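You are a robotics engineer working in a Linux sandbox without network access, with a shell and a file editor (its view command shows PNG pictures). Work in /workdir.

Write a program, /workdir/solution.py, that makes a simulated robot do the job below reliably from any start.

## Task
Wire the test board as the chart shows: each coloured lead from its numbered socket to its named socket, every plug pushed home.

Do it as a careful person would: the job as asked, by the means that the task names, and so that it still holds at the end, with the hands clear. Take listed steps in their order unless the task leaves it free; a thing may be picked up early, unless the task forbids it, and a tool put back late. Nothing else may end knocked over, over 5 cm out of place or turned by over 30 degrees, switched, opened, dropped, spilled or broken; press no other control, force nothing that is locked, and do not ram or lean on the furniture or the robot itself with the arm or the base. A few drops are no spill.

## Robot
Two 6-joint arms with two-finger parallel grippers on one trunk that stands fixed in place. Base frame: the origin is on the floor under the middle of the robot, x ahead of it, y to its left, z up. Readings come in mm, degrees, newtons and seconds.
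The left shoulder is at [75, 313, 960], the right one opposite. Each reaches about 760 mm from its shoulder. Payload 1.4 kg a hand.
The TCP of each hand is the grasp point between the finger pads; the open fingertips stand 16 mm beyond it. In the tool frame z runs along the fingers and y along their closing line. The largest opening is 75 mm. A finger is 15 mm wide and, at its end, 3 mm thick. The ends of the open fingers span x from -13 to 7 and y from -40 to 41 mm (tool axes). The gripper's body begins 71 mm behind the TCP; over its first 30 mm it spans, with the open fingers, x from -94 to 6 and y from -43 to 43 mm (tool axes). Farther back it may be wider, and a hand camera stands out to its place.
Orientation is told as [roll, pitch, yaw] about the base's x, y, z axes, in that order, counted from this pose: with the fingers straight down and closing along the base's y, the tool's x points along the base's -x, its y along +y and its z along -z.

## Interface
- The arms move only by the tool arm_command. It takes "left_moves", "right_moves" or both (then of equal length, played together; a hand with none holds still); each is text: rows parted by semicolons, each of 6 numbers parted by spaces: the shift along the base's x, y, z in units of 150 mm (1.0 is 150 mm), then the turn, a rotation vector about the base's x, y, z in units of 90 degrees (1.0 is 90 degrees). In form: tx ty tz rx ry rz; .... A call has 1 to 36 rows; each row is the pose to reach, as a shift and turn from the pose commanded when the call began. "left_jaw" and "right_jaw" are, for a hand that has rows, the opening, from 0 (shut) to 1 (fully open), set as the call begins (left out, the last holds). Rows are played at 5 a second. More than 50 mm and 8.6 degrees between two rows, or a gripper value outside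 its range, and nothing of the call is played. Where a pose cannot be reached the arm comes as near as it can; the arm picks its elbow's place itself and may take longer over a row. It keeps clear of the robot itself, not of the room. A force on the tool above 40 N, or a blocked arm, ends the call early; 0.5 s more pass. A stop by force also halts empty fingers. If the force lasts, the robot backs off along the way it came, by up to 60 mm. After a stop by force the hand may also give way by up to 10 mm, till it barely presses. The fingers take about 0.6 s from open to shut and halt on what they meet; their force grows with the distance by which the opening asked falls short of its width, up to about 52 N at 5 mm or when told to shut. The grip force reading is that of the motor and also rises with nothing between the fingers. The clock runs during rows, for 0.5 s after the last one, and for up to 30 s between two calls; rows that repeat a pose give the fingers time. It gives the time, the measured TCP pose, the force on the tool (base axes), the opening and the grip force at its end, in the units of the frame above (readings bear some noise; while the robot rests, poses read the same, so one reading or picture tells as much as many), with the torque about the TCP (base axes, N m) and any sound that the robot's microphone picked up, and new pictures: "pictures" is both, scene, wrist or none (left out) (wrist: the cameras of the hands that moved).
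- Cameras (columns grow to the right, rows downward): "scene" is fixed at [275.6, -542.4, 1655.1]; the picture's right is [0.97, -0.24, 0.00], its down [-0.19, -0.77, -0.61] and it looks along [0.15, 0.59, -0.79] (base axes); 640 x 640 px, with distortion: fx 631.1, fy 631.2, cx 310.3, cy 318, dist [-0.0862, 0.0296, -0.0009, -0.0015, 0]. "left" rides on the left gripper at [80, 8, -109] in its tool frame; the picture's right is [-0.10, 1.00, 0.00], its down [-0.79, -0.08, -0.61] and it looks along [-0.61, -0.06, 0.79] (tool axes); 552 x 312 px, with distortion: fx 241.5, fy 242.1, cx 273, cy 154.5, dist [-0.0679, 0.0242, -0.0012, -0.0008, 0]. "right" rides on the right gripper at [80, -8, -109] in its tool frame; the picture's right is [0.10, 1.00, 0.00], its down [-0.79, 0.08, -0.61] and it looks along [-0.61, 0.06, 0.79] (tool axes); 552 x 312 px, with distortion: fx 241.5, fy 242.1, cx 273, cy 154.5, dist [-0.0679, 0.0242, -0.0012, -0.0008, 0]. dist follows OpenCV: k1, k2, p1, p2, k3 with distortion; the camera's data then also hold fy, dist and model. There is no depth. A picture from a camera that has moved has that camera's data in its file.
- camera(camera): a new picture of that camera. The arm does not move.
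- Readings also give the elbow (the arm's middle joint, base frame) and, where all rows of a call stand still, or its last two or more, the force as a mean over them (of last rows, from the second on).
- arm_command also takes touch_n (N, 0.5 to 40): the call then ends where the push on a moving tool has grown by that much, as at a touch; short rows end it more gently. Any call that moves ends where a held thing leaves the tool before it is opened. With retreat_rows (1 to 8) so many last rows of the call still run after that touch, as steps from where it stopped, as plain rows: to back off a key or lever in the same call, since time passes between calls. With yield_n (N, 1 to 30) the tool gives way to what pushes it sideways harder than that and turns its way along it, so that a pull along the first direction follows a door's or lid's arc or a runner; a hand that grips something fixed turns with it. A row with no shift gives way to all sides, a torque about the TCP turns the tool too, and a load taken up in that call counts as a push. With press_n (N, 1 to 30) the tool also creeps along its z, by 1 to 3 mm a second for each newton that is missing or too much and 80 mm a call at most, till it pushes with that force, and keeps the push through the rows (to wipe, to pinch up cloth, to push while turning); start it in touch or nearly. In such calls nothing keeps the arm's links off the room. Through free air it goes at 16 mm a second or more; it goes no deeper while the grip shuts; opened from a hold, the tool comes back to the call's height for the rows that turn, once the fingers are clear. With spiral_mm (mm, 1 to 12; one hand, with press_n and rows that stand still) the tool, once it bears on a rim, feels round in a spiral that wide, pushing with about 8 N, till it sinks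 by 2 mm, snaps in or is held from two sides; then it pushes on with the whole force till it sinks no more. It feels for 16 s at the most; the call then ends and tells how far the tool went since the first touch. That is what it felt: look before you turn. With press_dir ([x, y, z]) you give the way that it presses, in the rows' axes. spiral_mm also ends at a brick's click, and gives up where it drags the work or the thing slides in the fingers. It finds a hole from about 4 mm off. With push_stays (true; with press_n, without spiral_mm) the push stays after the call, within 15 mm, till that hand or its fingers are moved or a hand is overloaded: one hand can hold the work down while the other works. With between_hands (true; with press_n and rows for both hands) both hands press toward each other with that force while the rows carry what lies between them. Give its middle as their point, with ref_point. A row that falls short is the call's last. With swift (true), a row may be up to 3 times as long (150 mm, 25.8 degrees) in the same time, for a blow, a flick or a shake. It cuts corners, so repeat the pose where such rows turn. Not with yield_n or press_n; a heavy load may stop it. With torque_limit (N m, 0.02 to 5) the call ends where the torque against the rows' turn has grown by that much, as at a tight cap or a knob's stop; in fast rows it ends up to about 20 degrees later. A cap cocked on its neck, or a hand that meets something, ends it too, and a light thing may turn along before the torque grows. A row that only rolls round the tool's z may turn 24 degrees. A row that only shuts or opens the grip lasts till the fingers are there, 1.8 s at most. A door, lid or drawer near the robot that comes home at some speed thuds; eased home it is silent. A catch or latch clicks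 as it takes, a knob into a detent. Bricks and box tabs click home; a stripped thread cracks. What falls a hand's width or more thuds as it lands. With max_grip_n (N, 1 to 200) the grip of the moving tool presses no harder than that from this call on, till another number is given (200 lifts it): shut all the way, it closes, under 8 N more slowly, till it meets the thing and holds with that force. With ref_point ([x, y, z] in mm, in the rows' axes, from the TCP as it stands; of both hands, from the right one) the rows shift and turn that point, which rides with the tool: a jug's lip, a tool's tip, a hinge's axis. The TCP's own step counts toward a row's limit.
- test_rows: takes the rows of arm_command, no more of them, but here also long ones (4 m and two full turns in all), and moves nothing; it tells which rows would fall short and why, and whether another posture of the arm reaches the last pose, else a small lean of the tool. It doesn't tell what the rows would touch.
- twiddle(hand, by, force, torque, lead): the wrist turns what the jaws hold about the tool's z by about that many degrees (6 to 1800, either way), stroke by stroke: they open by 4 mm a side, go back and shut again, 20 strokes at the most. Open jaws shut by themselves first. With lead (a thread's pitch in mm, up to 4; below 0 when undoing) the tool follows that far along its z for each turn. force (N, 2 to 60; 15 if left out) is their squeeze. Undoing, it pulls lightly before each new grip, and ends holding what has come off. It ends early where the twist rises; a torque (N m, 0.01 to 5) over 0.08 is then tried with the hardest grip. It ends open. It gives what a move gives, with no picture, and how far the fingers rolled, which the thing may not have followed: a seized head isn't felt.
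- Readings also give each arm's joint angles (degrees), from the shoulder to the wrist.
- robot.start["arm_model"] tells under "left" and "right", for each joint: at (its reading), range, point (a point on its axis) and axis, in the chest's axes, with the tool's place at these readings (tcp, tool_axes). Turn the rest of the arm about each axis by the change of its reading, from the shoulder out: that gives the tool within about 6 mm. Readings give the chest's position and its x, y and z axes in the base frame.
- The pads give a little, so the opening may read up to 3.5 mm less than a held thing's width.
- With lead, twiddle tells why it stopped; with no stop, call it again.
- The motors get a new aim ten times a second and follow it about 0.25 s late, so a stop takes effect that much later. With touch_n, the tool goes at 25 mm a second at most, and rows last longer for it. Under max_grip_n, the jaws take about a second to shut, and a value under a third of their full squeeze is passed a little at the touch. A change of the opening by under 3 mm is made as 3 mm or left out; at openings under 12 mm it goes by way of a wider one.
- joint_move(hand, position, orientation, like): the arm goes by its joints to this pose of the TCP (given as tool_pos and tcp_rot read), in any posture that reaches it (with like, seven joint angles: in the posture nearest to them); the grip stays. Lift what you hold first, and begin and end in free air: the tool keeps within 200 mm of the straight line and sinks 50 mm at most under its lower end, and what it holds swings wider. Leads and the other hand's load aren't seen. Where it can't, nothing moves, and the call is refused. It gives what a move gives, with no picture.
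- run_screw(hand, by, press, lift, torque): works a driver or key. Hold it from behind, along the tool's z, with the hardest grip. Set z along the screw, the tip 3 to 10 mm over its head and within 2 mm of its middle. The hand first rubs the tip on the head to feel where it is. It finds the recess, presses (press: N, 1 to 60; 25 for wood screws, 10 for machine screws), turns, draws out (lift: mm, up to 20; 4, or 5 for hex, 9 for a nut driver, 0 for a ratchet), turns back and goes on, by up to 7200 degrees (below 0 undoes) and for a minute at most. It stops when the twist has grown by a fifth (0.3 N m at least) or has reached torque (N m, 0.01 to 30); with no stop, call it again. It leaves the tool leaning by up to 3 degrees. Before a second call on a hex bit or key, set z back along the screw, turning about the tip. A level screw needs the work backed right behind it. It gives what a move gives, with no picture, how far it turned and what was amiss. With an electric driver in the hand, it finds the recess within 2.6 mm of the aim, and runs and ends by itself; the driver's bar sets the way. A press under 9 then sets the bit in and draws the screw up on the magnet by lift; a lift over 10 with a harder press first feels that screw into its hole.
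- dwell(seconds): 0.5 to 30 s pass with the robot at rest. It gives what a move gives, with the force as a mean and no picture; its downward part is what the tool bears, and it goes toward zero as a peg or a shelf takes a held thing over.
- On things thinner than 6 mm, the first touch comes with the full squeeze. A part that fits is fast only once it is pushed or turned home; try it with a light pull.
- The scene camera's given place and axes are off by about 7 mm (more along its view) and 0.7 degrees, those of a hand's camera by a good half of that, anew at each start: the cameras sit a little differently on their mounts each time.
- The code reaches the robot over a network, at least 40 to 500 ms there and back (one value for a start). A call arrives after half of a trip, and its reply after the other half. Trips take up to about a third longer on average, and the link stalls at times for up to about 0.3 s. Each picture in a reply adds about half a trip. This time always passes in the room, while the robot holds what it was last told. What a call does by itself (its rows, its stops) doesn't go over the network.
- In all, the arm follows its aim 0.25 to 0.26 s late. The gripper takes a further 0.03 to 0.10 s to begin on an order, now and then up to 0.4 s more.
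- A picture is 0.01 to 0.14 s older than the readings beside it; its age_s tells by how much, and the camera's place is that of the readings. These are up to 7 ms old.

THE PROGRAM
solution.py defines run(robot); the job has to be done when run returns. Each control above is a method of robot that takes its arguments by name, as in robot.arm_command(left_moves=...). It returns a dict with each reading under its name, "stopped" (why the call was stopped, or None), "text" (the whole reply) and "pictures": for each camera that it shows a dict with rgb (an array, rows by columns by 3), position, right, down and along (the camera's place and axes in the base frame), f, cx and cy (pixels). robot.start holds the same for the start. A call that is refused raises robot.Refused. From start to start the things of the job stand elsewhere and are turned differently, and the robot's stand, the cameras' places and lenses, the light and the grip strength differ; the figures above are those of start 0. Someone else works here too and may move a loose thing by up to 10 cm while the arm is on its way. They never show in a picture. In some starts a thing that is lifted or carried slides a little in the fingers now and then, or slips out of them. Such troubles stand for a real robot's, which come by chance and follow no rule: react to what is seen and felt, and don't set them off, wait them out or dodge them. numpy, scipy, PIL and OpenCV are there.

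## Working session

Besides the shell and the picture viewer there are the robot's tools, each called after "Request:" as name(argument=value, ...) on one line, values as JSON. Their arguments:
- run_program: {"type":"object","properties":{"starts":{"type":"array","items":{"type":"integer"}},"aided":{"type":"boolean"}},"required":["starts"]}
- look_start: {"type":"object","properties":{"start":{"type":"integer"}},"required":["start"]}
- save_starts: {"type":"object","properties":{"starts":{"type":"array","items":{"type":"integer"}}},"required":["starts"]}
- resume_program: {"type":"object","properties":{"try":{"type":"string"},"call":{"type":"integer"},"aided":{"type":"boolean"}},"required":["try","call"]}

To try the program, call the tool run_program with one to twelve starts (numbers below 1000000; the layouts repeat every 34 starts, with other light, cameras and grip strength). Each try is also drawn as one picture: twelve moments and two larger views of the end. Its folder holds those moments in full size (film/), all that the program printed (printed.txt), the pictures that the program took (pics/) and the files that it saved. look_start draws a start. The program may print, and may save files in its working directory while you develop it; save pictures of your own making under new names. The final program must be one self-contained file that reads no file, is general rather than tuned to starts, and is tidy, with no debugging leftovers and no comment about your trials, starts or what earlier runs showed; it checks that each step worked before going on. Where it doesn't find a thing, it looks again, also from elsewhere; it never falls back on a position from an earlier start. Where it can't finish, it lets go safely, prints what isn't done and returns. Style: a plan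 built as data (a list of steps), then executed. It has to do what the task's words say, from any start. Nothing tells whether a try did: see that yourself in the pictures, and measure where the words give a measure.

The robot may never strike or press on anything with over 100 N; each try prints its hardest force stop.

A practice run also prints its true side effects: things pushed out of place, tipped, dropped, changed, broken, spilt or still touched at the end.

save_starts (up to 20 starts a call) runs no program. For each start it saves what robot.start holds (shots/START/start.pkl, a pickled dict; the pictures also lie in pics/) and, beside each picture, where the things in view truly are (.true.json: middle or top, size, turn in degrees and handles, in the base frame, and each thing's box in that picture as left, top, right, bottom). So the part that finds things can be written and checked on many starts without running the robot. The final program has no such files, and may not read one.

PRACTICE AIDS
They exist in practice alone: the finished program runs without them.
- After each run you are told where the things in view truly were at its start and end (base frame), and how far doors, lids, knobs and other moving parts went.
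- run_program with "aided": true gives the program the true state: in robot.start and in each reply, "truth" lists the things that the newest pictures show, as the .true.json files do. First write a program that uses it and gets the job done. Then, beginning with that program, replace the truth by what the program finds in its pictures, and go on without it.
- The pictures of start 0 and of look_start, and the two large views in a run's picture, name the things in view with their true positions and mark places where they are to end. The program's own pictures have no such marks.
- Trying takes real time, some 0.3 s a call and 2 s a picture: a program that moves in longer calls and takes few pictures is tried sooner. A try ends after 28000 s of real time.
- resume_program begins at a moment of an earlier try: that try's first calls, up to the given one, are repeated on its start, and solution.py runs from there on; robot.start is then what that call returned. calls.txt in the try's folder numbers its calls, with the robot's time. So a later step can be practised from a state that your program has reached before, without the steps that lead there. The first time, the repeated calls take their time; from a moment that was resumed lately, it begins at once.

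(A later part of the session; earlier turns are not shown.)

```bash
cd /workdir && cat src/g_pick.py src/h_pass.py
```

```text
# ---------------------------------------------------------------- picking a lead off the table

BESIDE_BOARD = [(-130, 250), (20, 250), (170, 250)]
ON_BOARD = [(70, 80), (-90, 80)]
FARTHER_OFF = [(-130, 380), (40, 380), (200, 330), (110, 140), (0, 0), (-130, 140)]


def table_view(job, hand, target, distance):
    view = look_down(job.arms, hand, np.r_[target[:2], TABLE_Z], distance)
    view.cover_box(job.chart, CHART_CARD[0], np.r_[0, CHART_CARD[1][1:]])
    return view


def scan_table(job, places):
    """Takes pictures of places beside the board's middle, on both sides."""
    job.views = []
    for hand in HANDS:
        for x, y in places:
            job.views.append(table_view(job, hand, place(job.board, [x, SIDE[hand] * y, 0]), 300))
        job.arms.travel({hand: HOME[hand]})


def nearer_hand(job, point):
    return "left" if point[1] > job.board.p[1] / 2 else "right"


def plugs_about(job, view, colour, middle, half, on_board):
    """The plugs of one colour that lie about a place: on the table, and if asked for, on the board."""
    plugs = [plug for plug in lying_plugs(view, colour, middle, half, TABLE_Z)
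             if not job.over_board(place(plug.pose, PLUG_MIDDLE), -5)]
    for z in (BOARD_Z, BOARD_Z + SOCKET_Z) if on_board else ():
        plugs += [plug for plug in lying_plugs(view, colour, middle, half, z, rough=True) if job.over_board(plug.pose.p, 20)]
    return sorted(plugs, key=lambda plug: -plug.support)


def find_lying(job, colour):
    """The plugs of a lead, as they lie now; looks all over the table and the board if they aren't where they were."""
    for places in (None, BESIDE_BOARD + ON_BOARD, FARTHER_OFF):
        if places:
            scan_table(job, places)
        seen = [plug for view in job.views for plug in plugs_about(job, view, colour, place(job.board, [30, 0, 0]), (330, 480), places)]
        for point in [plug.pose.p for plug in sorted(seen, key=lambda plug: -plug.support)[:2]]:
            hand = nearer_hand(job, point)
            job.arms.travel({OTHER[hand]: HOME[OTHER[hand]]})
            view = table_view(job, hand, point, 240)
            plugs = plugs_about(job, view, colour, point, (150, 150), False) or plugs_about(job, view, colour, point, (150, 150), True)
            if plugs:
                return [plug.pose for plug in plugs[:2]]
    raise Failed("it was not found")


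def level(plug):
    """A lying plug's pose made exactly flat, its y up."""
    tip = unit(plug.R[:, 2] * [1, 1, 0])
    return plug_at(place(plug, PLUG_MIDDLE), tip, np.cross(UP, tip))


def table_grasp(plug, part, slant, skew):
    """The tool pose that takes a lying plug, with the fingers turned by skew from square to it."""
    grasp = grasp_of(level(plug), hold_by(part, slant, 4.5), 180 * (slant > 0))
    return turned(grasp, skew, place(grasp, PAD_MIDDLE))


def leeway(job, plug):
    """How much nearer than usual the fingers come to things at a lying plug."""
    return dict(table=20, board=70 if job.over_board(plug.p, 25) else 20)


def plan_pick(job, hand, plugs, part):
    """Which plug to take and how, or None; a hold by the front needs fingers that are nearly square to the plug."""
    exact = part == "front"
    slants = (-65, -75, -60, -85, 90, 100, 110, 80) + (() if exact else (-55, -50, -44, 120, 130, 136))
    skews = (0, 6, -6, 12, -12) if exact else (0, 12, -12, 24, -24, 35, -35, 42, -42)
    ways = liked((3 * slants.index(slant) + abs(skew) + 2 * k + 30 * job.over_board(plug.p, 25), plug, slant, skew)
                 for k, plug in enumerate(plugs) for slant in slants for skew in skews)
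    most, choice = 0.0, None
    for way in ways:
        grasp = table_grasp(way[0], part, *way[1:])
        room = min(job.arms.margin({hand: pose}, leeway(job, way[0])) for pose in (grasp, above(grasp)))
        if room > most:
            most, choice = room, way
        if most > 16:
            break
    return choice


def above(grasp):
    return shifted(backed(grasp, 35), 20 * UP)


def grip_lying(job, hand, colour, part, plug, slant, skew):
    """Takes a plug where it lies."""
    arms = job.arms
    arms.grip(hand, 30.0 + abs(skew) / 3, rows=1)
    arms.travel({hand: above(table_grasp(plug, part, slant, skew))}, **leeway(job, plug))
    for doubt in (7, 2):
        closer = plug_near(arms.look(hand), plug, colour, doubt, 5.0 * job.over_board(plug.p, 5))
        if not closer:
            raise Failed("it is not where it was seen")
        plug = closer.pose
        grasp = table_grasp(plug, part, slant, skew)
        if doubt > 2:
            job.move({hand: shifted(grasp, 18 * UP)}, step=20, rest=3)
    arms.settle(hand, shifted(grasp, 18 * UP), 1.0, 1)
    reach_in(job, hand, grasp, 18)
    if not job.take(hand, part, turned(plug, skew, place(grasp, PAD_MIDDLE))):
        raise Failed("its plug was missed")


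def bring_nearer(job, hand, colour, plugs):
    """Moves a plug to where the hand can take it squarely; gives the plugs as they lie then."""
    arms, way = job.arms, plan_pick(job, hand, plugs, "rear")
    if not way:
        raise Failed("it is out of reach")
    grip_lying(job, hand, colour, "rear", *way)
    start, plug = arms.aim(hand), job.plug_of(hand)
    options = []
    for x, y, turn in itertools.product((-20, 20, -60), (260, 300), range(-60, 61, 15)):
        laid = Pose(place(job.board, [x, SIDE[hand] * y, -8]), rz(turn) @ plug.R)
        options.append((abs(turn) + strain(arms, hand, table_grasp(laid, "front", -65, 0)), grasp_of(laid, job.holds[hand])))
    goal = arms.best(([{hand: pose}] for pose, in liked(options)), enough=16, table=20, board=15)[0][hand]
    job.move({hand: shifted(start, 40 * UP)}, step=15)
    job.travel({hand: shifted(goal, 40 * UP)}, step=20, board=30)
    job.move({hand: shifted(goal, 2 * UP)}, step=12, rest=1)
    job.let_go(hand, back=50)
    return [plug.pose for plug in plugs_about(job, table_view(job, hand, goal.p, 240), colour, goal.p, (150, 150), False)[:2]]


def hoist(job, hand):
    """Lifts a lead straight up, and shakes off any other that has caught on it."""
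    arms, start = job.arms, job.arms.aim(hand)
    job.move({hand: shifted(start, 60 * UP)}, step=12)
    for z, nearest in ((1000.0, 260.0), (1260.0, 380.0)):
        tops = [start.p + share * (shoulder(hand) - start.p) for share in (0, 0.1, 0.2, -0.2, 0.3, -0.4)]
        tops = [np.array([max(x, nearest), y, z]) for x, y, _ in tops]
        job.travel(*arms.best([{hand: pose}] for top in tops for pose in easy_on_cable(job, hand, top, -UP)[:3]), step=25, board=30)
    strokes = [(0, 0, 25), (0, 0, -22)] * 3 + [(0, 20, 20), (0, -20, -18)] * 2 + [(0, 0, 0)] * 3
    arms.play({hand: [shifted(arms.aim(hand), stroke) for stroke in strokes]}, swift=True)
    job.check_grips()
    arms.arm[hand].hanging = -LEAD_LENGTH * UP


def pick_up(job, step):
    """Takes a lead by one plug: the helper by its front, or the plugging hand as it can."""
    lead, plugging = step.lead, step.hand
    plugs = find_lying(job, lead.colour)
    near = plugging if job.over_board(plugs[0].p, 25) else nearer_hand(job, plugs[0].p)
    parts = {plugging: "rear", OTHER[plugging]: "front"}
    for hand in (near, OTHER[near]):
        way = plan_pick(job, hand, plugs, parts[hand])
        if way:
            break
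    else:
        hand = nearer_hand(job, plugs[0].p)
        way = plan_pick(job, hand, bring_nearer(job, hand, lead.colour, plugs), parts[hand])
        if not way:
            raise Failed("it could not be brought within reach")
    job.arms.travel({OTHER[hand]: HOME[OTHER[hand]]})
    grip_lying(job, hand, lead.colour, parts[hand], *way)
    hoist(job, hand)


def put_down(job, hand):
    """Lays what a hand holds of a lead out on the table, or on the board if its other end is plugged in."""
    arms, s, anchors = job.arms, SIDE[hand], job.ends_in(job.lead)
    job.grips.pop(hand, None)
    if anchors:
        stops = [(place(job.board, [-90, mouth(anchors[0])[1] + s * 40, 60]), (1, 0, 1))]
    else:
        x, y = max(job.board.p[0] - 90, 310), job.board.p[1]
        stops = [((x + 170, y + s * 400, 1160), -UP), ((x + 130, y + s * 360, 950), (1, s, -2)), ((x, y + s * 260, 790), (2, s, 0))]
    for count, (stop, way) in enumerate(stops):
        arms.arm[hand].hanging = -LEAD_LENGTH * UP * (count == 0 and not anchors)
        arms.travel(*arms.best(([{hand: pose}] for pose in easy_on_cable(job, hand, np.array(stop), way)), enough=12), step=25)
    job.let_go(hand, back=60)


# ---------------------------------------------------------------- passing a plug from hand to hand

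LEAD_LENGTH = 365.0  # from the fingers to the plug that hangs from them
STAGE = np.array([420.0, 0.0, 1320.0])  # where a lead is hung from: between the arms, high over the board
LEAST_CROSS_SLANT = 90
SHARPEST_BEND = 125  # a cable that bends further comes back between plug and finger
SIDELONG = np.array([90, 75, 102, 60])  # rolls of the plugging hand that let a cable fall over its inner finger


def bend(hold, pose, way):
    """How far the cable has to bend, from a hand at this pose, to run a given way."""
    return np.degrees(np.arccos(np.clip(-pose.R @ hold.R[:, 2] @ unit(way), -1, 1)))


def easy_on_cable(job, hand, point, way, rolls=range(-120, 121, 30)):
    """Poses of a hand at a point, first the easy ones in which its cable leaves the given way."""
    poses = [facing(hand, point, *angles) for angles in itertools.product(range(-60, 61, 20), (20, 40, 60, 80, 95, 110), rolls)]
    return [pose for pose, in liked((strain(job.arms, hand, pose) + bend(job.holds[hand], pose, way) / 2, pose) for pose in poses)]


def meeting_points(job, taker):
    """Places for the hands to meet at, each with the way that the cable runs from there.

    They are high enough for a lead to hang free, or over its seated end, with little slack.
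    """
    anchors = job.ends_in(job.lead)
    if not anchors:
        return [(STAGE - [x, 0, z], -UP) for z in (60, 100, 140) for x in (0, 40, -40)]
    boot = place(job.plug_at(anchors[0]), BOOT_END * UP)
    ways = unit([(x, y, -1) for x in (0, 0.25, 0.5, 0.75) for y in np.arange(-1, 1.1, 0.25)])
    points = [(boot - STRETCHED * way, way) for way in ways]
    return sorted(points, key=lambda point: dist(point[0][:2], [440, 20 * SIDE[taker]]) + 1.5 * dist(point[0][:2], boot[:2]))[:20]


def meeting(job, taker, wanted, rolls):
    """Poses of both hands in which the taker has the giver's plug in the wanted hold."""
    arms, giver = job.arms, OTHER[taker]
    given = job.holds[giver]
    flips = [flip for flip in (0, 180) if (given.R @ rz(flip))[2, :2] @ wanted.R[2, :2] < 0.15]
    options = []
    for rank, (point, way) in enumerate(meeting_points(job, taker)):
        for angles in itertools.product(range(-30, 91, 12), range(0, 121, 12), rolls):
            grasp = facing(taker, point, *angles)
            sag = bend(wanted, grasp, way)
            cost = 3 * rank + sag / 2 + strain(arms, taker, grasp) if sag < SHARPEST_BEND else np.inf
            holds = [grasp_of(compose(grasp, wanted), given, flip) for flip in flips if cost < np.inf]
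            options += [(cost + strain(arms, giver, hold), hold, grasp) for hold in holds]
        if sum(option[0] < 110 for option in options) > 30:
            break
    return arms.best(([{giver: hold, taker: backed(grasp, by)} for by in (0, 70)] for hold, grasp in liked(options)),
                     at_least=14, hands=30)[0]


def hand_over(job, taker, part, wanted, rolls):
    """One hand takes the plug that the other holds, which then lets go."""
    arms, giver = job.arms, OTHER[taker]
    job.watch(giver, across=1.5, along=3.0, slant=8.0)
    across, (rear, front) = crosswise(job.holds[giver]) != crosswise(wanted), pad_span(job.holds[giver])
    opening, away = 26.0 if across else 30.0, 1 if part == "neck" else -1
    wanted = backed(wanted, -np.clip(-rear - 5 + 2 * across, 0, 5) if part == "neck" else np.clip(front + 10, 0, 3))
    arms.grip(taker, opening, rows=1)
    if job.ends_in(job.lead):
        job.travel({taker: HOME[taker]}, rest=0)
    poses = meeting(job, taker, wanted, rolls)
    if job.ends_in(job.lead):
        job.travel({giver: poses[giver]}, step=25, rest=0)
    job.travel({giver: poses[giver], taker: backed(poses[taker], 70)}, step=25)
    job.watch(giver, slant=4.0)
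    for more in (0.0, 1.5, 3.0):
        plug = job.plug_of(giver)
        flip = min((0, 180), key=lambda flip: angle_of(grasp_of(plug, wanted, flip).R @ poses[taker].R.T))
        for doubt, depth, by in ((14, 4.0, 25), (3, 2.0, 0)):
            seen = plug_near(arms.look(taker), plug, job.lead.colour, doubt, depth, 2.0)
            if not seen:
                raise Failed("the plug was not seen in the other hand")
            plug = seen.pose
            grasp = grasp_of(backed(plug, away * more), wanted, flip)
            if by:
                job.move({taker: backed(grasp, by)}, step=20, rest=3)
        reach_in(job, taker, grasp, 25)
        if job.take(taker, part, plug):
            hanging = arms.arm[giver].hanging
            job.let_go(giver, opening, back=70)
            arms.arm[taker].hanging = hanging
            return job.check_grips()
        job.let_go(taker, opening, back=60)
    raise Failed("the plug could not be handed over")


def give_to_helper(job, step):
    wanted = hold_by("front", 95, 6)
    hand_over(job, OTHER[step.hand], "front", Pose(wanted.p, wanted.R @ rz(90 * crosswise(job.holds[step.hand]))), range(-105, 106, 15))


def take_from_helper(job, step):
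    rolls = range(-105, 106, 15) if job.ends_in(step.lead) else SIDE[step.hand] * np.arange(0, 106, 15)
    hand_over(job, step.hand, "neck", step.hold, rolls)
    if job.ends_in(step.lead):
        job.travel({OTHER[step.hand]: HOME[OTHER[step.hand]]})


# ---------------------------------------------------------------- catching the hanging end

def hang_lead(job, hand, swing):
    """The plugging hand holds its lead up, swung round by about this much; gives where the other plug should hang."""
    arms = job.arms
    arms.arm[hand].hanging = -LEAD_LENGTH * UP
    poses = easy_on_cable(job, hand, STAGE + [0, 20 * SIDE[hand], 0], -UP, SIDE[hand] * SIDELONG)
    if swing:
        poses.sort(key=lambda pose: angle_of(pose.R @ (rz(swing) @ arms.aim(hand).R).T))
    job.travel(*arms.best(([{hand: pose}] for pose in poses), hands=200), step=25)
    return place(job.plug_of(hand), (BOOT_END - BEND_RADIUS) * UP) - (CABLE_LENGTH + 5) * UP


def face_hanging(job, hand, middle, turns, back):
    """Turns a hand's camera on a place in the air, from one of several sides; gives the turn that it took."""
    poses = [(turn, facing(hand, middle, turn, tilt)) for tilt in (75, 85, 60) for turn in turns]
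    poses = [(turn, Pose(pose.p - pose.R @ [-0.2 * back, 0, back], pose.R)) for turn, pose in poses]
    goal = job.arms.best([{hand: pose}] for _, pose in poses)[0]
    job.travel(goal)
    return next(turn for turn, pose in poses if pose is goal[hand])


def still_plug(job, hand, middle, half):
    """Watches a hanging plug until it has stopped swinging; gives the last picture and the plug, or None for it."""
    sights = []
    for count in range(14):
        view = job.arms.look(hand)
        plug = hanging_plug(view, job.lead.colour, middle, half)
        if not plug:
            break
        sights.append(unit(place(plug.pose, PLUG_MIDDLE) - view.pose.p))
        if count % 2 == 0:
            time.sleep(job.arms.chance.uniform(0, 0.4))
        elif dist(*sights[-2:]) * dist(plug.pose.p, view.pose.p) < 1.2:
            break
        else:
            job.arms.wait(5.0)
    return view, plug


def find_hanging(job, hand, middle):
    """Finds the hanging plug from two sides."""
    job.arms.grip(hand, OPEN, rows=1)
    for turns, higher, back in (((-30, 45), 15, 100), ((45, -30), 30, 130), ((5, 25), 110, 130)):
        first_turn = face_hanging(job, hand, middle + higher * UP, turns, back)
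        view, first = still_plug(job, hand, middle + higher * UP, (0.7 * back, 0.45 * back))
        if first:
            near = place(first.pose, PLUG_MIDDLE)
            face_hanging(job, hand, near, [turn for turn in (10, 20, 0, 45, -30) if abs(turn - first_turn) > 28], 55)
            views = [view, job.arms.look(hand)]
            second = hanging_plug(views[1], job.lead.colour, near, (20, 25))
            if second:
                return plug_from(views, [first.pose, second.pose])
    raise Failed("the hanging plug was not found")


def hanging_grasp(job, hand, plug):
    """The tool pose that takes a hanging plug by its front. Across its narrow side, the fingers must not point down it."""
    grasps = [(abs(slant - 100) / 2 + flip % 180 / 5, grasp_of(plug, hold_by("front", slant, 8), flip))
              for flip in range(0, 360, 90) for slant in range(LEAST_CROSS_SLANT if flip % 180 else 76, 121, 7)]
    grasps = liked((cost + strain(job.arms, hand, grasp), grasp) for cost, grasp in grasps)
    return job.arms.best(([{hand: backed(grasp, by)} for by in (0, 60)] for grasp, in grasps), hands=100)[0][hand]


def catch(job, step):
    """The helper takes the plug that hangs from the plugging hand, which turns the lead if that doesn't work."""
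    arms, holder, hand = job.arms, step.hand, OTHER[step.hand]
    for swing in SIDE[holder] * np.array([0, 50, 45, -130, 45]):
        plug = find_hanging(job, hand, hang_lead(job, holder, swing))
        arms.arm[holder].hanging = place(plug, PLUG_MIDDLE) - arms.pose(holder).p
        try:
            grasp = hanging_grasp(job, hand, plug)
        except Failed:
            job.let_go(hand, OPEN, back=50)
            continue
        arms.grip(hand, 40.0, rows=1)
        job.travel({hand: backed(grasp, 60)}, hands=25)
        job.move({hand: backed(grasp, 28)}, step=20, rest=3)
        closer = plug_near(arms.look(hand), plug, step.lead.colour, 6, 1.0)
        if closer:
            reach_in(job, hand, compose(compose(closer.pose, inverse(plug)), grasp), 28)
            if job.take(hand, "front", closer.pose) and arms.width(hand) > NARROW_SIDE[0] and (
                    not crosswise(job.holds[hand]) or slant_of(job.holds[hand]) > LEAST_CROSS_SLANT - 6):
                arms.arm[holder].hanging = np.zeros(3)
                return
        job.let_go(hand, 40.0, back=100)
    raise Failed("the hanging plug could not be taken")
```

```bash
cd /workdir && cat src/i_plug.py src/j_plan.py
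```

```text
# ---------------------------------------------------------------- plugging in

TIP_LENGTH = TIP_END[2]
SLANTS = (35, 40, 30, 45, 25, 50, 20)
HOVER = 40.0  # the tip's height over its socket at which the camera is above all cables

Touch = namedtuple("Touch", "tip hole")  # in the board's frame, by the arm's readings


def pressing(hand, pose, force):
    """The aim that makes the soft joints put this force on the fingertips without giving way."""
    q = joints(hand, pose)[0]
    tool, axes, places = forward(hand, q)
    torque = (axes * np.cross(place(tool, [-6, 0, 12]) - places, force)).sum(1) / 1000
    return forward(hand, q + np.degrees(torque / JOINT_STIFFNESS))[0]


def tool_for(board, tip, hold):
    """The tool pose that has the held plug upright, the end of its tip at this point of the board."""
    return grasp_of(compose(board, Pose(tip + TIP_LENGTH * UP, UPRIGHT)), hold, 180 * (hold.R[1, 0] < 0))


def neck_hold(job, hand, socket):
    """The hold in which a hand has most ease at a socket, and the room that it has there."""
    options = []
    for slant in SLANTS:
        hold = hold_by("neck", slant, 8)
        high, low = (tool_for(job.board, mouth(socket) + z * UP, hold) for z in (45, -TIP_LENGTH))
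        rooms = [job.arms.margin({hand: pose}, CLOSE_WORK) for pose in (high, low, backed(low, 40))]
        options.append((hold, min(CLEAR, 4 * job.arms.arm[hand].room(pressing(hand, low, -25 * UP)), *rooms)))
    return max(options, key=lambda option: option[1])


def carry(job, hand, poses):
    """Takes the plugging hand to the first of its poses.

    A helper that holds the lead's other end swings round from below the hand to its inner side, and keeps the cable
    stretched all the way: a slack one would fall over the hand.
    """
    arms, helper = job.arms, OTHER[hand]

    def pair(pose, way, R, span=STRETCHED):
        boot = job.boot(hand, pose) + span * unit(way)
        return {hand: pose, helper: Pose(boot - job.boot(helper, Pose(np.zeros(3), R)), R)}

    if helper not in job.grips:
        return job.travel({hand: poses[0]}, step=25, board=30)
    first = job.boot(helper, arms.aim(helper)) - job.boot(hand, arms.aim(hand))
    job.move({helper: shifted(arms.aim(helper), -unit(first) * np.clip(dist(first) - STRETCHED, 0, 40))}, step=20)
    ways = [unit([x, SIDE[helper], z]) for z in (0.35, 0.55, 0.8) for x in (0.1, -0.15, -0.4)]
    ends = (pair(poses[0], way, other.R, EASED)[helper] for way in ways
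            for other in easy_on_cable(job, helper, poses[0].p + (EASED + 30) * way, -way)[:8])
    goals = arms.best(([{hand: pose, helper: end} for pose in poses] for end in ends),
                      enough=min(CLEAR, 4 * arms.arm[hand].room(*poses)) - 1, board=30)[0]
    starts, last = {name: arms.aim(name) for name in HANDS}, job.boot(helper, goals[helper]) - job.boot(hand, poses[0])
    for part in (0.25, 0.5, 0.75):
        halfway = ([between(name, starts[name], goals[name], part, by_joints) for name in (hand, helper)] for by_joints in (False, True))
        stop = max((pair(shifted(pose, up * UP), (1 - part) * unit(first) + part * unit(last), other.R)
                    for pose, other in halfway for up in (0, 50)), key=lambda stop: min(arms.margin(stop), CLEAR))
        if arms.margin(stop) > 10:
            job.travel(stop, step=25, rest=0)
    job.travel(goals, step=25, board=30)


def tip_on(job, hand, board):
    """Where the arm's readings put the end of the held plug's tip, in the board's frame."""
    return place(inverse(board), place(job.plug_of(hand), TIP_LENGTH * UP))


def lower(job, hand, board, point, height):
    """Lowers the tip on a point of the board, from a height on, until it bears on the socket or sticks in it.

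    It always comes the same way, so that the joints' friction puts it off by the same amount. Gives the height
    that it took, and the last aim at which it hardly pressed.
    """
    def at(z):
        return tool_for(board, point + z * UP, job.holds[hand])

    arms = job.arms
    job.move({hand: shifted(arms.aim(hand), (at(15).p - arms.aim(hand).p) * UP)}, step=12)
    job.move({hand: at(15)}, step=12)
    job.move({hand: at(height)}, step=3, rest=1)
    free, push = min(arms.force(hand)[2], 3.0), 0.0
    while push < 6 and height > -18:
        if push < 3:
            light = at(height)
        height -= 1.2 if push < 3 else 0.7
        job.move({hand: at(height)}, rest=1)
        push = arms.force(hand)[2] - free
    return height, light


def footing(job, hand, view, tool):
    """Where on the board a tip stood that bore on a socket. The picture gives the line of sight, the touch the rest."""
    frame, seen = inverse(job.board_in(view)), held_plug(view, tool, job.holds[hand], along=0.8)
    plug = compose(tool, seen.pose if seen.support > 30 else job.holds[hand])
    eye, tip = place(frame, [view.pose.p, place(plug, TIP_LENGTH * UP)])
    return eye + (tip - eye) * (SOCKET_Z - eye[2]) / (tip[2] - eye[2])


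def likeliest(touches):
    """Where to try next: near to where the pictures put the opening, but not where the tip has already stood."""
    shifts = np.arange(-7, 7.1, 0.25)
    places = np.median([touch.hole for touch in touches], 0) + shifts[:, None] * [1, 0, 0]
    tried = sum(np.exp(-dist((places - touch.tip) * [0.7, 0.35, 0]) ** 2) for touch in touches)
    return places[(np.abs(shifts + 0.3) + 5 * tried).argmin()]


def push_home(job, hand, start, sunk):
    """Pushes a plug on from an aim, the harder the deeper it has sunk, and wiggles it where it sticks.

    Gives how far it sank, or None once it has snapped home.
    """
    arms, deeper, force = job.arms, 1.0, 7.0
    top, about = arms.pose(hand).p[2] + sunk, job.plug_of(hand).p

    def aim(twist=0.0):
        return pressing(hand, turned(shifted(start, -deeper * UP), twist, about), -force * UP)

    while deeper < 20:
        job.move({hand: aim()}, step=20, rest=2)
        felt, sunk = arms.force(hand), top - arms.pose(hand).p[2]
        stuck = felt[2] > np.clip(10 + 2 * sunk, 14, 27)
        if "snap" not in arms.readings["text"] and felt[2] > 17 and not stuck:
            arms.play({hand: [aim(twist) for twist in (3, 3, -3, -3, 0, 0)]})
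        if "snap" in arms.readings["text"]:
            force -= max(arms.force(hand)[2] - 6, 0)
            job.move({hand: aim()}, step=20, rest=1)
            return None
        if stuck:
            break
        sideways = np.clip(felt @ job.board.R[:, 0], -6, 6)
        deeper, force = deeper + 1.6 + 0.2 * sideways, force + 2.4 - 0.3 * sideways
    job.move({hand: start}, step=20)
    return sunk


def brush(job, hand, board, point):
    """Sweeps any cable off a socket with the plug's tip, through a point just above it."""
    for way in np.array([(-13, 0, 0), (0, 14, 0)]):
        for stop in (point - way + 12 * UP, point - way, point + way, point + way + 12 * UP):
            job.move({hand: tool_for(board, stop, job.holds[hand])}, step=8)


def plug_in(job, step):
    """Sets the tip down on its socket and pushes; where the plug doesn't go in, a picture tells how far it was off."""
    hand, socket = step.hand, step.socket
    arms, hole, board = job.arms, mouth(socket), None
    carry(job, hand, [tool_for(job.board, hole + z * UP, job.holds[hand]) for z in (HOVER, -TIP_LENGTH)])
    arms.grip(hand, 0.0)
    touches, point = [], hole - [1.5, 0, 0]
    for tries in (5, 4, 4):
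        view, height = job.watch(hand, across=1.0, along=3.0, slant=3.0), 0.0
        board = board or job.board_in(view)
        for anchor in job.ends_in(step.lead):
            if gapes(view, job.board_in(view), anchor):
                job.seated.discard(anchor)
                job.grips[hand] = "rear"
                raise Failed("its first plug has come out again")
        for _ in range(tries):
            height, light = lower(job, hand, board, point, height + 5)
            tip, sight = tip_on(job, hand, board), (arms.look(hand), arms.pose(hand))
            top = np.median([touch.tip for touch in touches] or [tip], 0)[2]
            sunk = push_home(job, hand, light, max(top - tip[2], 0))
            if sunk is None:
                job.seated.add(socket)
                return job.let_go(hand, 28.0, back=80)
            if sunk > 7:
                break
            touches.append(Touch(tip, tip + np.clip(hole - footing(job, hand, *sight), -7, 7)))
            point = hole + np.clip(point + likeliest(touches) - tip - hole, -13, 13) * [1, 1, 0]
        else:
            brush(job, hand, board, point + (height + 6) * UP)
        job.move({hand: shifted(arms.aim(hand), 20 * UP)}, step=8)
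        job.move({hand: tool_for(board, hole + HOVER * UP, job.holds[hand])}, step=12, rest=2)
    job.grips[hand] = "rear"
    raise Failed("its plug did not go home")


# ---------------------------------------------------------------- plugs that are in

PROUD = 1.5  # a plug that shows higher than this over its home is pressed again


def gapes(view, board, socket):
    """Whether a picture shows a socket empty: its dark opening with a light rim all round."""
    opening = [(0, y, 0) for y in (-3, 0, 3)]
    rim = [(x, y, 0) for x in (-8, 8) for y in (-4, 0, 4)] + [(0, y, 0) for y in (-9, 9)]
    pixels = view.pixels(place(board, mouth(socket) + np.array(opening + rim)))
    shifts = np.array(list(itertools.product((-1.5, 0, 1.5), np.arange(-1.5, 1.6, 0.5))))
    light = view.sample(pixels + shifts[:, None]).mean(-1) + 5
    contrast = (np.sort(light[:, 3:])[:, 1] / light[:, :3].max(1)).max()
    return view.shows(pixels).all() and contrast > (2.2 if socket.named else 1.6)


def seen_in(view, board, colour, socket):
    """The plug that a picture shows in a socket, and how far it stands above home; None if it shows none."""
    plug = plug_near(view, compose(board, Pose(mouth(socket), UPRIGHT)), colour, 3.0, 0.5, 2.0)
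    return plug and (plug.pose, place(inverse(board), plug.pose.p)[2] - SOCKET_Z)


def heights_seen(job):
    """Looks at every plug that has snapped home, from more sides where in doubt.

    Gives for each socket how far each picture showed its plug above home; endlessly far where it showed none.
    """
    arms = job.arms
    colours = {socket: lead.colour for lead in job.leads for socket in job.ends_in(lead)}
    heights = {socket: [] for socket in colours}
    for yaw, tilt in ((0, 25), (0, 10), (-30, 20), (30, 20), (-15, 35)):
        for hand in HANDS:
            doubtful = [socket for socket, seen in heights.items() if len(seen) < 3 and not (seen and max(seen) < PROUD)]
            near = [mouth(socket) for socket in doubtful if mouth(socket)[1] * SIDE[hand] > 0]
            if not near:
                continue
            target = place(job.board, np.mean(near, 0))
            arms.travel(*arms.best([{hand: aimed_at(target, pointing(yaw + turn, tilt + more), 250, 0.45)}]
                                   for turn in (0, -15, 15, -30, 30) for more in (0, 10, 20)))
            view = arms.look(hand)
            board = job.board_in(view)
            for socket in doubtful:
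                seen = (None, np.inf) if gapes(view, board, socket) else seen_in(view, board, colours[socket], socket)
                heights[socket] += [seen[1]] if seen else []
            arms.travel({hand: HOME[hand]})
    return heights


def inspect(job):
    """Notes which plugs have come out again, and which stand proud of their sockets; tells whether all are home."""
    heights = {socket: np.median(seen) for socket, seen in heights_seen(job).items() if seen}
    job.proud = {socket for socket, height in heights.items() if PROUD < height < np.inf}
    job.seated -= {socket for socket, height in heights.items() if height == np.inf}
    return all(height <= PROUD for height in heights.values())


def grip_seated(job, lead, hand, socket):
    arms, plug, hold = job.arms, job.plug_at(socket), neck_hold(job, hand, socket)[0]
    arms.grip(hand, 28.0, rows=1)
    grasp = grasp_of(plug, hold)
    arms.travel({hand: shifted(backed(grasp, 40), 50 * UP)}, board=30)
    job.move({hand: backed(grasp, 40)}, step=20, rest=3)
    view = arms.look(hand)
    board = job.board_in(view)
    if gapes(view, board, socket):
        job.seated.discard(socket)
        raise Failed("its plug is no longer in its socket")
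    seen = seen_in(view, board, lead.colour, socket)
    plug = seen[0] if seen else compose(board, Pose(mouth(socket), UPRIGHT))
    reach_in(job, hand, grasp_of(plug, hold), 40)
    if not job.take(hand, "neck", plug):
        raise Failed("its plug was missed")


def press_again(job, step):
    """Presses a plug that stands proud of its socket."""
    job.proud.discard(step.socket)
    grip_seated(job, step.lead, step.hand, step.socket)
    job.arms.grip(step.hand, 0.0)
    start = job.arms.aim(step.hand)
    for deeper, force in ((1, 6), (2, 11), (3, 15), (2, 5)):
        job.move({step.hand: pressing(step.hand, shifted(start, -deeper * UP), -force * UP)}, step=20, rest=2)
    job.let_go(step.hand, 28.0, back=80)
    job.travel({step.hand: HOME[step.hand]})


def pull_out(job, step):
    """Takes a lead that is in at one end only out again, to begin anew with it."""
    arms, lead, hand, socket = job.arms, step.lead, step.hand, job.ends_in(step.lead)[0]
    arms.travel({OTHER[hand]: HOME[OTHER[hand]]})
    grip_seated(job, lead, hand, socket)
    start = arms.pose(hand)
    for higher, force in zip(np.arange(2, 22, 2), np.arange(3, 33, 3)):
        job.move({hand: pressing(hand, shifted(start, higher * UP), force * UP)}, step=15, rest=2)
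        if "pop" in arms.readings["text"]:
            break
    job.seated.discard(socket)
    job.move({hand: shifted(start, 30 * UP)}, step=20)
    hoist(job, hand)


# ---------------------------------------------------------------- the plan

# A step is due when so many ends of its lead are plugged in, and the hands hold it by just these parts.
# Its hand is the plugging hand, which is to bring a plug to the socket in that hold.
Step = namedtuple("Step", "action lead hand socket hold ends grips")

FAILURES_PER_LEAD = 9


def plugging_hand(job, lead):
    """The hand that reaches a lead's sockets better."""
    def cost(hand):
        sockets = (lead.named, lead.numbered)
        return sum(abs(job.plug_at(socket).p[1] - shoulder(hand)[1]) - 20 * neck_hold(job, hand, socket)[1] for socket in sockets)

    return min(HANDS, key=cost)


def hindrance(order):
    """How much the leads that are in stand in the way of each named socket when its turn comes."""
    total = 0.0
    for count, lead in enumerate(order):
        places = [(other.numbered.index - lead.named.index, other.named.index - lead.named.index) for other in order[:count]]
        total += sum(2 * (near == 0) + (near * far < 0) for near, far in places) ** 2
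        total += 0.001 * count * abs(2 * lead.named.index + 1 - SOCKETS)
    return total


def make_plan(job):
    """The steps for all leads; the last four of each undo mishaps."""
    plan = []
    for lead in min(itertools.permutations(job.leads), key=hindrance):
        hand = plugging_hand(job, lead)
        helper = OTHER[hand]
        first, second = ((lead, hand, socket, neck_hold(job, hand, socket)[0]) for socket in (lead.named, lead.numbered))
        plan += [Step(pick_up, *first, 0, {}),
                 Step(give_to_helper, *first, 0, {hand: "rear"}),
                 Step(take_from_helper, *first, 0, {helper: "front"}),
                 Step(catch, *first, 0, {hand: "neck"}),
                 Step(plug_in, *first, 0, {hand: "neck", helper: "front"}),
                 Step(take_from_helper, *second, 1, {helper: "front"}),
                 Step(plug_in, *second, 1, {hand: "neck"}),
                 Step(give_to_helper, *second, 1, {hand: "rear"}),
                 Step(pull_out, *first, 1, {}),
                 Step(press_again, *first, 2, {}),
                 Step(press_again, *second, 2, {})]
    return plan


def is_due(job, step):
    return ((step.ends, step.grips) == (len(job.ends_in(step.lead)), job.grips) and (step.lead == job.lead or not job.grips)
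            and (step.ends < 2 or step.socket in job.proud) and len(job.failures[step.lead]) < FAILURES_PER_LEAD)


def regroup(job, first, let_all_go):
    """After a failure: frees the hands that have no good hold, and lifts a lead that is still held clear of the board."""
    arms = job.arms
    if len(job.grips) == 2:
        job.grips = {hand: part for hand, part in job.grips.items() if job.has_plug(hand, part)}
    if len(job.grips) == 2:
        with suppress(Failed):
            job.travel(*arms.best([{hand: shifted(arms.aim(hand), [-x, 0, max(z - arms.aim(first).p[2], 0)]) for hand in HANDS}]
                                  for z in (1160, 1080, 1000) for x in (0, 60, 120)), step=25)
        job.let_go(first)
    for hand in (first, OTHER[first]):
        if hand in job.grips and not let_all_go and job.has_plug(hand, job.grips[hand]):
            continue
        if hand in job.grips and arms.width(hand) > 1.5 and len(job.ends_in(job.lead)) < 2:
            withdraw(job, OTHER[hand])
            with suppress(Failed):
                put_down(job, hand)
        job.let_go(hand)
    for hand in sorted(HANDS, key=lambda hand: hand in job.grips):
        if hand not in job.grips:
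            withdraw(job, hand)
        elif not job.ends_in(job.lead) and arms.aim(hand).p[2] < 1150:
            with suppress(Failed):
                hoist(job, hand)


def withdraw(job, hand):
    """Takes an empty hand home, first back out of any tight place."""
    arms = job.arms
    for _ in range(4):
        here = arms.aim(hand)
        if arms.margin({hand: here}) > 15:
            break
        ways = [shifted(backed(here, back), up * UP) for back, up in ((40, 0), (30, 25), (0, 40), (15, -30))]
        arms.move({hand: max(ways, key=lambda pose: arms.margin({hand: pose}))}, step=15)
    with suppress(Failed):
        arms.travel({hand: HOME[hand]})


def execute(job, plan):
    """Runs whichever step is due first, until none is."""
    while True:
        step = next((step for step in plan if is_due(job, step)), None)
        if step is None and not job.grips:
            return
        if step is None:
            regroup(job, "left", True)
            continue
        job.lead = step.lead
        try:
            step.action(job, step)
        except Failed as reason:
            print(f"{step.lead.colour} lead: {reason}")
            failed = job.failures[step.lead]
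            failed.append(step.action)
            regroup(job, step.hand, failed[-2:] == [step.action] * 2)


def wire(job):
    job.set_board(survey(job.arms))
    chart, job.leads = study_chart(job.arms, job.board)
    job.set_chart(chart)
    scan_table(job, BESIDE_BOARD)
    plan = make_plan(job)
    for _ in range(3):
        execute(job, plan)
        if inspect(job):
            return


def run(robot):
    job = Job(Arms(robot))
    try:
        wire(job)
    except Failed as reason:
        print(f"stopped: {reason}")
    with suppress(Failed):
        regroup(job, "left", True)
    missing = [lead.colour for lead in job.leads if not {lead.named, lead.numbered} <= job.seated - job.proud] if job.leads else COLOURS
    print(f"not done: the leads in {', '.join(missing)}" if missing else "all leads are plugged in")
```

```bash
cd /workdir && for s in 1 4 6 19; do echo "== $s"; ./S 042_start$s 330; done
```

```text
== 1

orange(l): pick@44 give@60 take@74 catc@88 plug@103 take@131 plug@147
green(l): pick@174 give@191 take@205 catc@218 plug@232 take@259 plug@277
purple(l): pick@315 give@333 take@347 catc@359 plug@373 take@406 plug@424
brown(r): pick@460!grip_lying<it is not wher> pick@528!grip_lying<it is not wher> pick@539!grip_lying<it is not wher> pick@550!grip_lying<it is not wher> pick@561
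== 4

orange(l): pick@44 give@60 take@73 catc@85 plug@99 take@125 plug@143
green(l): pick@164 give@182 take@195 catc@208 plug@222 take@247 plug@264
purple(l): pick@296 give@316 take@330 catc@342 plug@357 take@393 plug@408
brown(l): pick@433 take@450 catc@464 plug@478 take@516 plug@543
yellow(l): pick@594 take@609 catc@622 plug@640 take@667 plug@683
red(l): pick@716 take@732 catc@745 plug@759 take@797 plug@822!lower.move<a move was sto> plug@830!travel<a pose is out> pull@840 catc@858!travel<a pose is out> catc@872!travel<a pose is out> pick@895
== 6

orange(l): pick@44 give@60 take@73 catc@87 plug@102 take@132 plug@148
green(l): pick@187 give@203 take@215 catc@229 plug@243 take@268 plug@286
purple(r): pick@332!bring_nearer<it is out of> pick@339!bring_nearer<it is out of> pick@374!bring_nearer<it is out of> pick@381!bring_nearer<it is out of> pick@388
== 19

orange(l): pick@44 give@61 take@75 catc@88 plug@103 take@131 plug@149
green(l): pick@177 give@195 take@207 catc@220 plug@236 take@262 plug@278
purple(l): pick@301 give@319 take@331 catc@346 plug@359 take@416 plug@432
brown(r): pick@471 give@489 take@502 catc@516 plug@530 take@557 plug@571
yellow(r): pick@610 give@626 take@639 catc@651 plug@677 take@702 plug@717
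red(l): pick@743!grip_lying<its plug was m> pick@764 take@779 catc@793 plug@808 take@853 plug@870
blue(l): pick@906!grip_lying<it is not wher> pick@917 take@935 catc@947 plug@962 take@1009 plug@1026
white(r): pick@1075 take@1093 catc@1106 plug@1130 take@1175!hand_over<the plug could> take@1209!check_grips<the plug has s> pull@1250
```

```bash
cd /workdir && ./K 042_start1 460 60 . 220; cat src/dev.py
```

```text
lying_plugs brown [44 [494 132 785] 109 39 [472 -191 770] 95]
lying_plugs brown [42 [512 65 747] -131]
lying_plugs brown [41 [504 57 760] -132]
lying_plugs brown [42 [490 45 782] -130]
mv l [282.2 430.2 1000.4] [0.3 -0.2 0.1] err [2.2 0.2 0.4] F [-0.29 0.09 -0.34] w 28.1
mv r [465.7 -145.9 857.5] [-0.1 9.8 106.1] err [-0.7 -0.2 0.4] F [-0.14 0.12 0.41] w 30
look r 102
mv r [280.2 -430.7 999.6] [-0.3 0.2 0.4] err [0.2 -0.7 -0.4] F [-2 0.58 -2.06] w 30
mv l [449 169.6 860.1] [0.2 9.7 66.8] err [0.2 -0.6 3] F [-4.57 0.43 -0.03] w 28.1
look l 103
mv l [267.4 456.6 917.1] [-0.1 10.1 37.7] err [2 -0.6 0.4] F [0.08 0.32 -1.53] w 28.1
look l 104
mv l [405.5 467.1 918.7] [0.3 9.9 111.6] err [-0.9 -0 2] F [-4.19 -2.43 -0.85] w 28.1
look l 105
mv l [542.6 388.6 917.9] [-0.1 -10.3 10.9] err [2.8 -0.6 3.3] F [-6.98 -1.04 -1.05] w 28.1
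look l 106
mv l [494.9 229.7 916.9] [0.7 9.8 77.3] err [1 0.5 0.2] F [6.89 -0.01 0.89] w 28.1
look l 107
mv l [395.8 82.7 916.8] [0.5 10 53.6] err [0.8 -0.9 0.1] F [-0.19 -0.08 -0.67] w 28.1
look l 108
mv l [271.4 189.8 918.1] [0 10.3 -27] err [0.8 -0.8 1.4] F [3.37 -1.29 0.27] w 28.1
look l 109
mv l [282.1 429.4 1002.4] [0.2 -0.1 0.1] err [2.1 -0.6 2.4] F [-2.36 -0.76 -1.23] w 28.1
mv r [277.5 -320.8 918.2] [-0.3 9.7 -5.2] err [-2 -0.6 1.5] F [-0.53 0.19 0.93] w 30
look r 110
mv r [424.3 -291.1 917.5] [0.1 9.8 87] err [-1.5 -0.1 0.8] F [-4.25 -1.64 -0.68] w 30
look r 111
mv r [545.9 -266.3 917.3] [-0.1 -10 4] err [-1.3 0.2 2.7] F [-1.19 0.47 1.08] w 30
look r 112
mv r [459.6 -92.1 915] [0.2 -10 27.5] err [0.6 0.1 0.4] F [0.91 1.14 0.57] w 30
look r 113
mv r [355.1 35.3 914.7] [0.1 -10.2 48.6] err [-0.6 -0.5 0.1] F [0.43 1.14 0.23] w 30
look r 114
mv r [268.8 -59.7 916.4] [-0.1 9.9 49.4] err [0.7 -0.6 -0.3] F [3.05 3.3 0.11] w 30
look r 115
mv r [279 -431.3 1000.4] [-0.3 0 -0.6] err [-1 -1.3 0.4] F [-3.02 0.92 -2.01] w 30
lying_plugs brown [40 [451 199 747] 127]
lying_plugs brown [52 [425 -192 747] -62]
lying_plugs brown [48 [416 -175 759] -62]
lying_plugs brown [50 [430 87 785] 123 43 [435 115 783] -159]
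lying_plugs brown [38 [429 -192 746] 82]
lying_plugs brown [48 [471 47 784] -115]
lying_plugs brown [72 [434 -190 745] 95 71 [476 -187 745] 96]
lying_plugs brown [69 [432 -189 748] 96 68 [475 -187 747] 96]
lying_plugs brown [58 [414 -181 774] 101 57 [451 -178 776] 104]
mv l [282.4 429.2 1002.6] [0.2 -0.1 0.1] err [2.4 -0.8 2.6] F [-0.07 -0.23 -0.1] w 28.1
mv r [422.3 -148.1 857.7] [0.2 9.7 107.5] err [-1 0.1 0.5] F [-3.76 -2.26 0.21] w 30
look r 116
lying_plugs brown [68 [476 -187 746] 93]
plan_pick right rear [475.3 -174.9 745.6] [-65 0]
mv l [282.3 429.3 1002.5] [0.2 -0.1 0.1] err [2.3 -0.7 2.5] F [-0.07 0.02 -0.15] w 28.1
mv r [422.4 -148.1 857.7] [0.2 9.7 107.5] err [-0.8 0.1 0.6] F [-3.05 -1.77 0.32] w 30
mv r [478 -214.3 811.1] [-0 -24.6 93.3] err [0.3 -0.6 1.4] F [-4.95 -0.75 0.54] w 30
look r 117
plug_near NONE
STEPFAIL pick_up brown it is not where it was seen [pick_up grip_lying]
mv r [478.1 -214.3 811.1] [-0.1 -24.7 93.2] err [0.5 -0.6 1.4] F [-3.31 0.22 0.7] w 34
mv l [281.8 429.1 1002.3] [0.2 -0 0.1] err [1.8 -0.9 2.3] F [2.44 1.14 1.11] w 34
mv l [281.8 429.1 1002.3] [0.2 -0 0.1] err [1.8 -0.9 2.3] F [2.57 1.1 1.17] w 34
mv r [280.3 -429.8 998.4] [0.1 -0.2 0.2] err [0.3 0.2 -1.6] F [0.41 -0.32 -1.64] w 34


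# ---- development hooks (not in the final file)
import pickle, time
def fmt(x):
    if isinstance(x,Pose): return str(np.round(x.p,1).tolist())+str(np.round(np.degrees(rotvec(x.R)),1).tolist())
    if isinstance(x,np.ndarray): return np.round(x,1).tolist()
    if isinstance(x,(float,np.floating)): return round(float(x),2)
    return x
def log(*a):
    with open('log.txt','a') as f: print(*[fmt(x) for x in a],file=f)
def rpy(R): return Rotation.from_matrix(R@DOWN).as_euler('xyz',degrees=True)
_play,_look=Arms.play,Arms.look
_n=[0]
def play(s,paths,opening=None,**o):
    ok=_play(s,paths,opening,**o); r=s.readings
    for h in paths:
        log('  mv',h[0],'t',r['t'],s.pose(h).p,rpy(s.pose(h).R),'err',s.pose(h).p-paths[h][-1].p,'F',r.get(h+'_mean force',r[h+'_contact_force']),'w',s.width(h),(r['stopped'] or '')[:90],[l[:150] for l in r['text'].split('\n') if not l.startswith(('left_','right_','t:','chest')) and 'joints allow' not in l and 'stopped' not in l] or '')
    r.pop('left_mean force',None); r.pop('right_mean force',None)
    return ok
def look(s,h):
    v=_look(s,h); _n[0]+=1; v.n=_n[0]
    pickle.dump(dict(s.readings,hand=h,white=v.white,cam=tuple(v.pose),tools={k:tuple(s.pose(k)) for k in HANDS}),open('v%03d.pkl'%_n[0],'wb'))
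    log('  look',h[0],_n[0],[(t['name'],t['centre'],t['yaw'],t['tilt']) for t in s.readings.get('truth',[]) if 'plug' in t['name'] and t['centre'][2]>765 and abs(t['centre'][2]-788.4)>1] or '')
    return v
Arms.play,Arms.look=play,look
def spy(name,show):
    f=globals()[name]
    def g(*a,**k):
        t=time.process_time(); r=f(*a,**k); log(name,'%.1fs'%(time.process_time()-t),*show(r,*a)); return r
    globals()[name]=g
spy('seek_board',lambda r,*a:r)
spy('calibrate',lambda r,arms,s:(r,s[-1].hand,arms.arm[s[-1].hand].offset,arms.arm[s[-1].hand].mount.p,'res',np.array([dist(compose(compose(arms.arm[x.hand].true(x.read),arms.arm[x.hand].mount),x.board).p,r.p) for x in s])))
def restore(robot,f):
    b,arm,sent=pickle.load(open('/workdir/runs/'+f,'rb')); a=Arms(robot)
    for h in HANDS:
        vars(a.arm[h]).update(arm[h]); a.arm[h].mount=Pose(*arm[h]['mount']); a.arm[h].seen_mount=Pose(*arm[h]['seen_mount']); a.sent[h]=Pose(*sent[h])
    return a,Pose(*b)
def store(a,b,f='state.pkl'):
    pickle.dump((tuple(b),{h:vars(a.arm[h])|{k:tuple(getattr(a.arm[h],k)) for k in ('mount','seen_mount')} for h in HANDS},{h:tuple(a.sent[h]) for h in HANDS}),open(f,'wb'))
def tru(v,colour):
    return [(t['centre'],t['yaw'],t['tilt']) for t in getattr(v,'truth',[]) if t['name']==colour+' plug']
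def desc(p): return (place(p,PLUG_MIDDLE),'wide',round(wrap(heading(p.R[:,0]),180)),'lean',round(np.degrees(np.arccos(-p.R[2,2]))))
spy('hanging_plug',lambda r,view,colour,middle,half:('exp',middle)+((r.support,place(r.pose,PLUG_MIDDLE)) if r else ('NONE',)))
spy('plug_from',lambda r,v,p:desc(r))
spy('plug_near',lambda r,v,g,*a:(r.support,'d',r.pose.p-g.p,'turn',angle_of(r.pose.R@g.R.T))+desc(r.pose) if r else ('NONE',))
spy('plan_pick',lambda r,job,hand,plugs,part:(hand,part)+((r[0].p,r[1:]) if r else ('NONE',)))
spy('meeting',lambda r,job,taker,*a:sum([(h,r[h].p,rpy(r[h].R),job.arms.arm[h].room(r[h])) for h in HANDS],())+('margin',job.arms.margin(r,dict(hands=40))))
spy('lying_plugs',lambda r,v,c,*a:(c,[(int(p.support),place(p.pose,PLUG_MIDDLE).round().tolist(),round(heading(p.pose.R[:,2]))) for p in r]))
spy('held_plug',lambda r,v,tool,*a:(r.support,r.pose.p,'slant',slant_of(r.pose),'lean',np.degrees(np.arccos(-(tool.R@r.pose.R)[2,2])),'centre',place(compose(tool,r.pose),[0,0,-11.5])))
spy('read_chart',lambda r,*a:(r[0],np.isnan(r[1][...,0]).sum()))
def pack(x):
    if isinstance(x,Pose): return ('Pose',x.p,x.R)
    if isinstance(x,Socket): return ('Socket',*x)
    if isinstance(x,Lead): return ('Lead',x.colour,pack(x.numbered),pack(x.named))
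    if isinstance(x,(View,Arm,Job)): return (type(x).__name__,{k:pack(v) for k,v in vars(x).items() if k not in('arms','failures')})
    if isinstance(x,dict): return {k:pack(v) for k,v in x.items()}
    if isinstance(x,(list,set,tuple)): return (type(x).__name__,[pack(v) for v in x])
    return x
def unpack(x):
    if isinstance(x,dict): return {k:unpack(v) for k,v in x.items()}
    if not isinstance(x,tuple): return x
    if x[0] in('Pose','Socket','Lead'): return globals()[x[0]](*[unpack(v) for v in x[1:]])
    if x[0] in('list','set','tuple'): return dict(list=list,set=set,tuple=tuple)[x[0]](unpack(v) for v in x[1])
    o=object.__new__(globals()[x[0]]); vars(o).update(unpack(x[1])); return o
_calls=[0]
class Counted:
    def __init__(s,r): s.r=r; s.start=r.start; s.Refused=r.Refused
    def __getattr__(s,k):
        def f(**a): _calls[0]+=1; return getattr(s.r,k)(**a)
        return f
def keep(job,name=''):
    a=job.arms; log('KEEP',name,'call',_calls[0],'real',time.strftime('%H:%M:%S'),'t',a.readings['t'],job.grips)
    job.adrift=a.adrift; pickle.dump(pack([job,a.arm,a.sent,a.boxes,_calls[0],_n[0]]),open('job%04d.pkl'%_calls[0],'wb'))
def again(robot,run,call):
    a=Arms(Counted(robot)); job,a.arm,a.sent,a.boxes,_calls[0],_n[0]=unpack(pickle.load(open('/workdir/runs/%s/job%04d.pkl'%(run,call),'rb'))); job.arms=a; a.slack=job.slack; a.adrift=getattr(job,"adrift",set()); job.failures=defaultdict(list); job.proud=getattr(job,"proud",set())
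    return job
spy('lower',lambda r,job,hand,board,point,*h:('at',point-mouth(min((Socket(a,b) for a in (0,1) for b in range(8)),key=lambda s:dist(mouth(s),point))),'bears',r[0]))
spy('footing',lambda r,*a:(r-mouth(min((Socket(a,b) for a in (0,1) for b in range(8)),key=lambda s:dist(mouth(s),r))),))
spy('push_home',lambda r,*a:(r is None,r))
def guarded(f):
    def run(robot):
        try: f(robot)
        except Enough: pass
        except Exception as e:
            import traceback; log('FAILED',traceback.format_exc()[-700:])
    return run
class Enough(Exception): pass
_fails=[0]; MAXFAIL=3
_print=print
def print(*a,**k):
    if k: _print(*a,**k)
def stepped(name):
    f=globals()[name]
    def g(job,step):
        lead=step.lead; keep(job,'%s %s %s'%(name,lead.colour,step.hand))
        if _fails[0]>=MAXFAIL: raise Enough()
        try: return f(job,step)
        except Failed as e:
            _fails[0]+=1
            import traceback; log('STEPFAIL',name,lead.colour,e,[x.name for x in traceback.extract_tb(e.__traceback__)[1:]]); raise
    globals()[name]=g
for n in 'pick_up give_to_helper catch plug_in take_from_helper pull_out press_again'.split(): stepped(n)
spy('seen_in',lambda r,v,b,c,s:(c,tuple(s),r and r[1]))
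spy('gapes',lambda r,v,b,s:(tuple(s),r) if r else ('[]',))
spy('heights_seen',lambda r,job:([np.round(v,1).tolist() for v in r.values()],))
spy('inspect',lambda r,job:(r,[(l.colour,len(job.ends_in(l))) for l in job.leads],'t',job.arms.readings['t'],time.strftime('%H:%M:%S')))
spy('put_down',lambda r,job,h:(h,))
spy('brush',lambda r,*a:())
spy('fit_board',lambda r,v,g,*a:(r[1],'d',r[0].p-g.p) if a==(2.0,) else ('[]',))
_run=run
_execute=execute
def execute(job,plan):
    log('PLAN',[(s.lead.colour[:2],s.hand[0],round(slant_of(s.hold))) for s in plan if s.action is plug_in])
    _execute(job,plan); keep(job,'end'); log('END',[(l.colour[:2],len(job.ends_in(l))) for l in job.leads],'t',job.arms.readings['t'])
def resume(robot,run,call):
    job=again(robot,run,call); a=job.arms; kept=dict(a.sent),job.holds,{h:a.arm[h].hanging for h in HANDS}
    job.holds={}
    for h in HANDS: a.sent[h]=a.arm[h].command(HOME[h]); a.arm[h].hanging=np.zeros(3)
    plan=make_plan(job); a.sent,job.holds=kept[:2]
    for h in HANDS: a.arm[h].hanging=kept[2][h]
    for _ in range(3):
        execute(job,plan)
        if inspect(job): break
run=guarded(lambda robot:_run(Counted(robot)))
def which(robot):
    import glob,re
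    best=None
    for f in sorted(glob.glob('/workdir/runs/*/log.txt'))[-150:]:
        for l in open(f):
            if l.startswith('KEEP'):
                m=re.search(r'call (\d+) real \S+ t (\S+)',l)
                if m and abs(float(m[2])-robot.start['t'])<0.6:
                    run=f.split('/')[-2]; sent=unpack(pickle.load(open('/workdir/runs/%s/job%04d.pkl'%(run,int(m[1])),'rb')))[2]
                    d=sum(dist(sent[h].p,robot.start[h+'_tool_pos']) for h in HANDS)
                    if best is None or d<=best[0]: best=(d,run,int(m[1]))
    log('RESUME',best)
    return best[1:]
```

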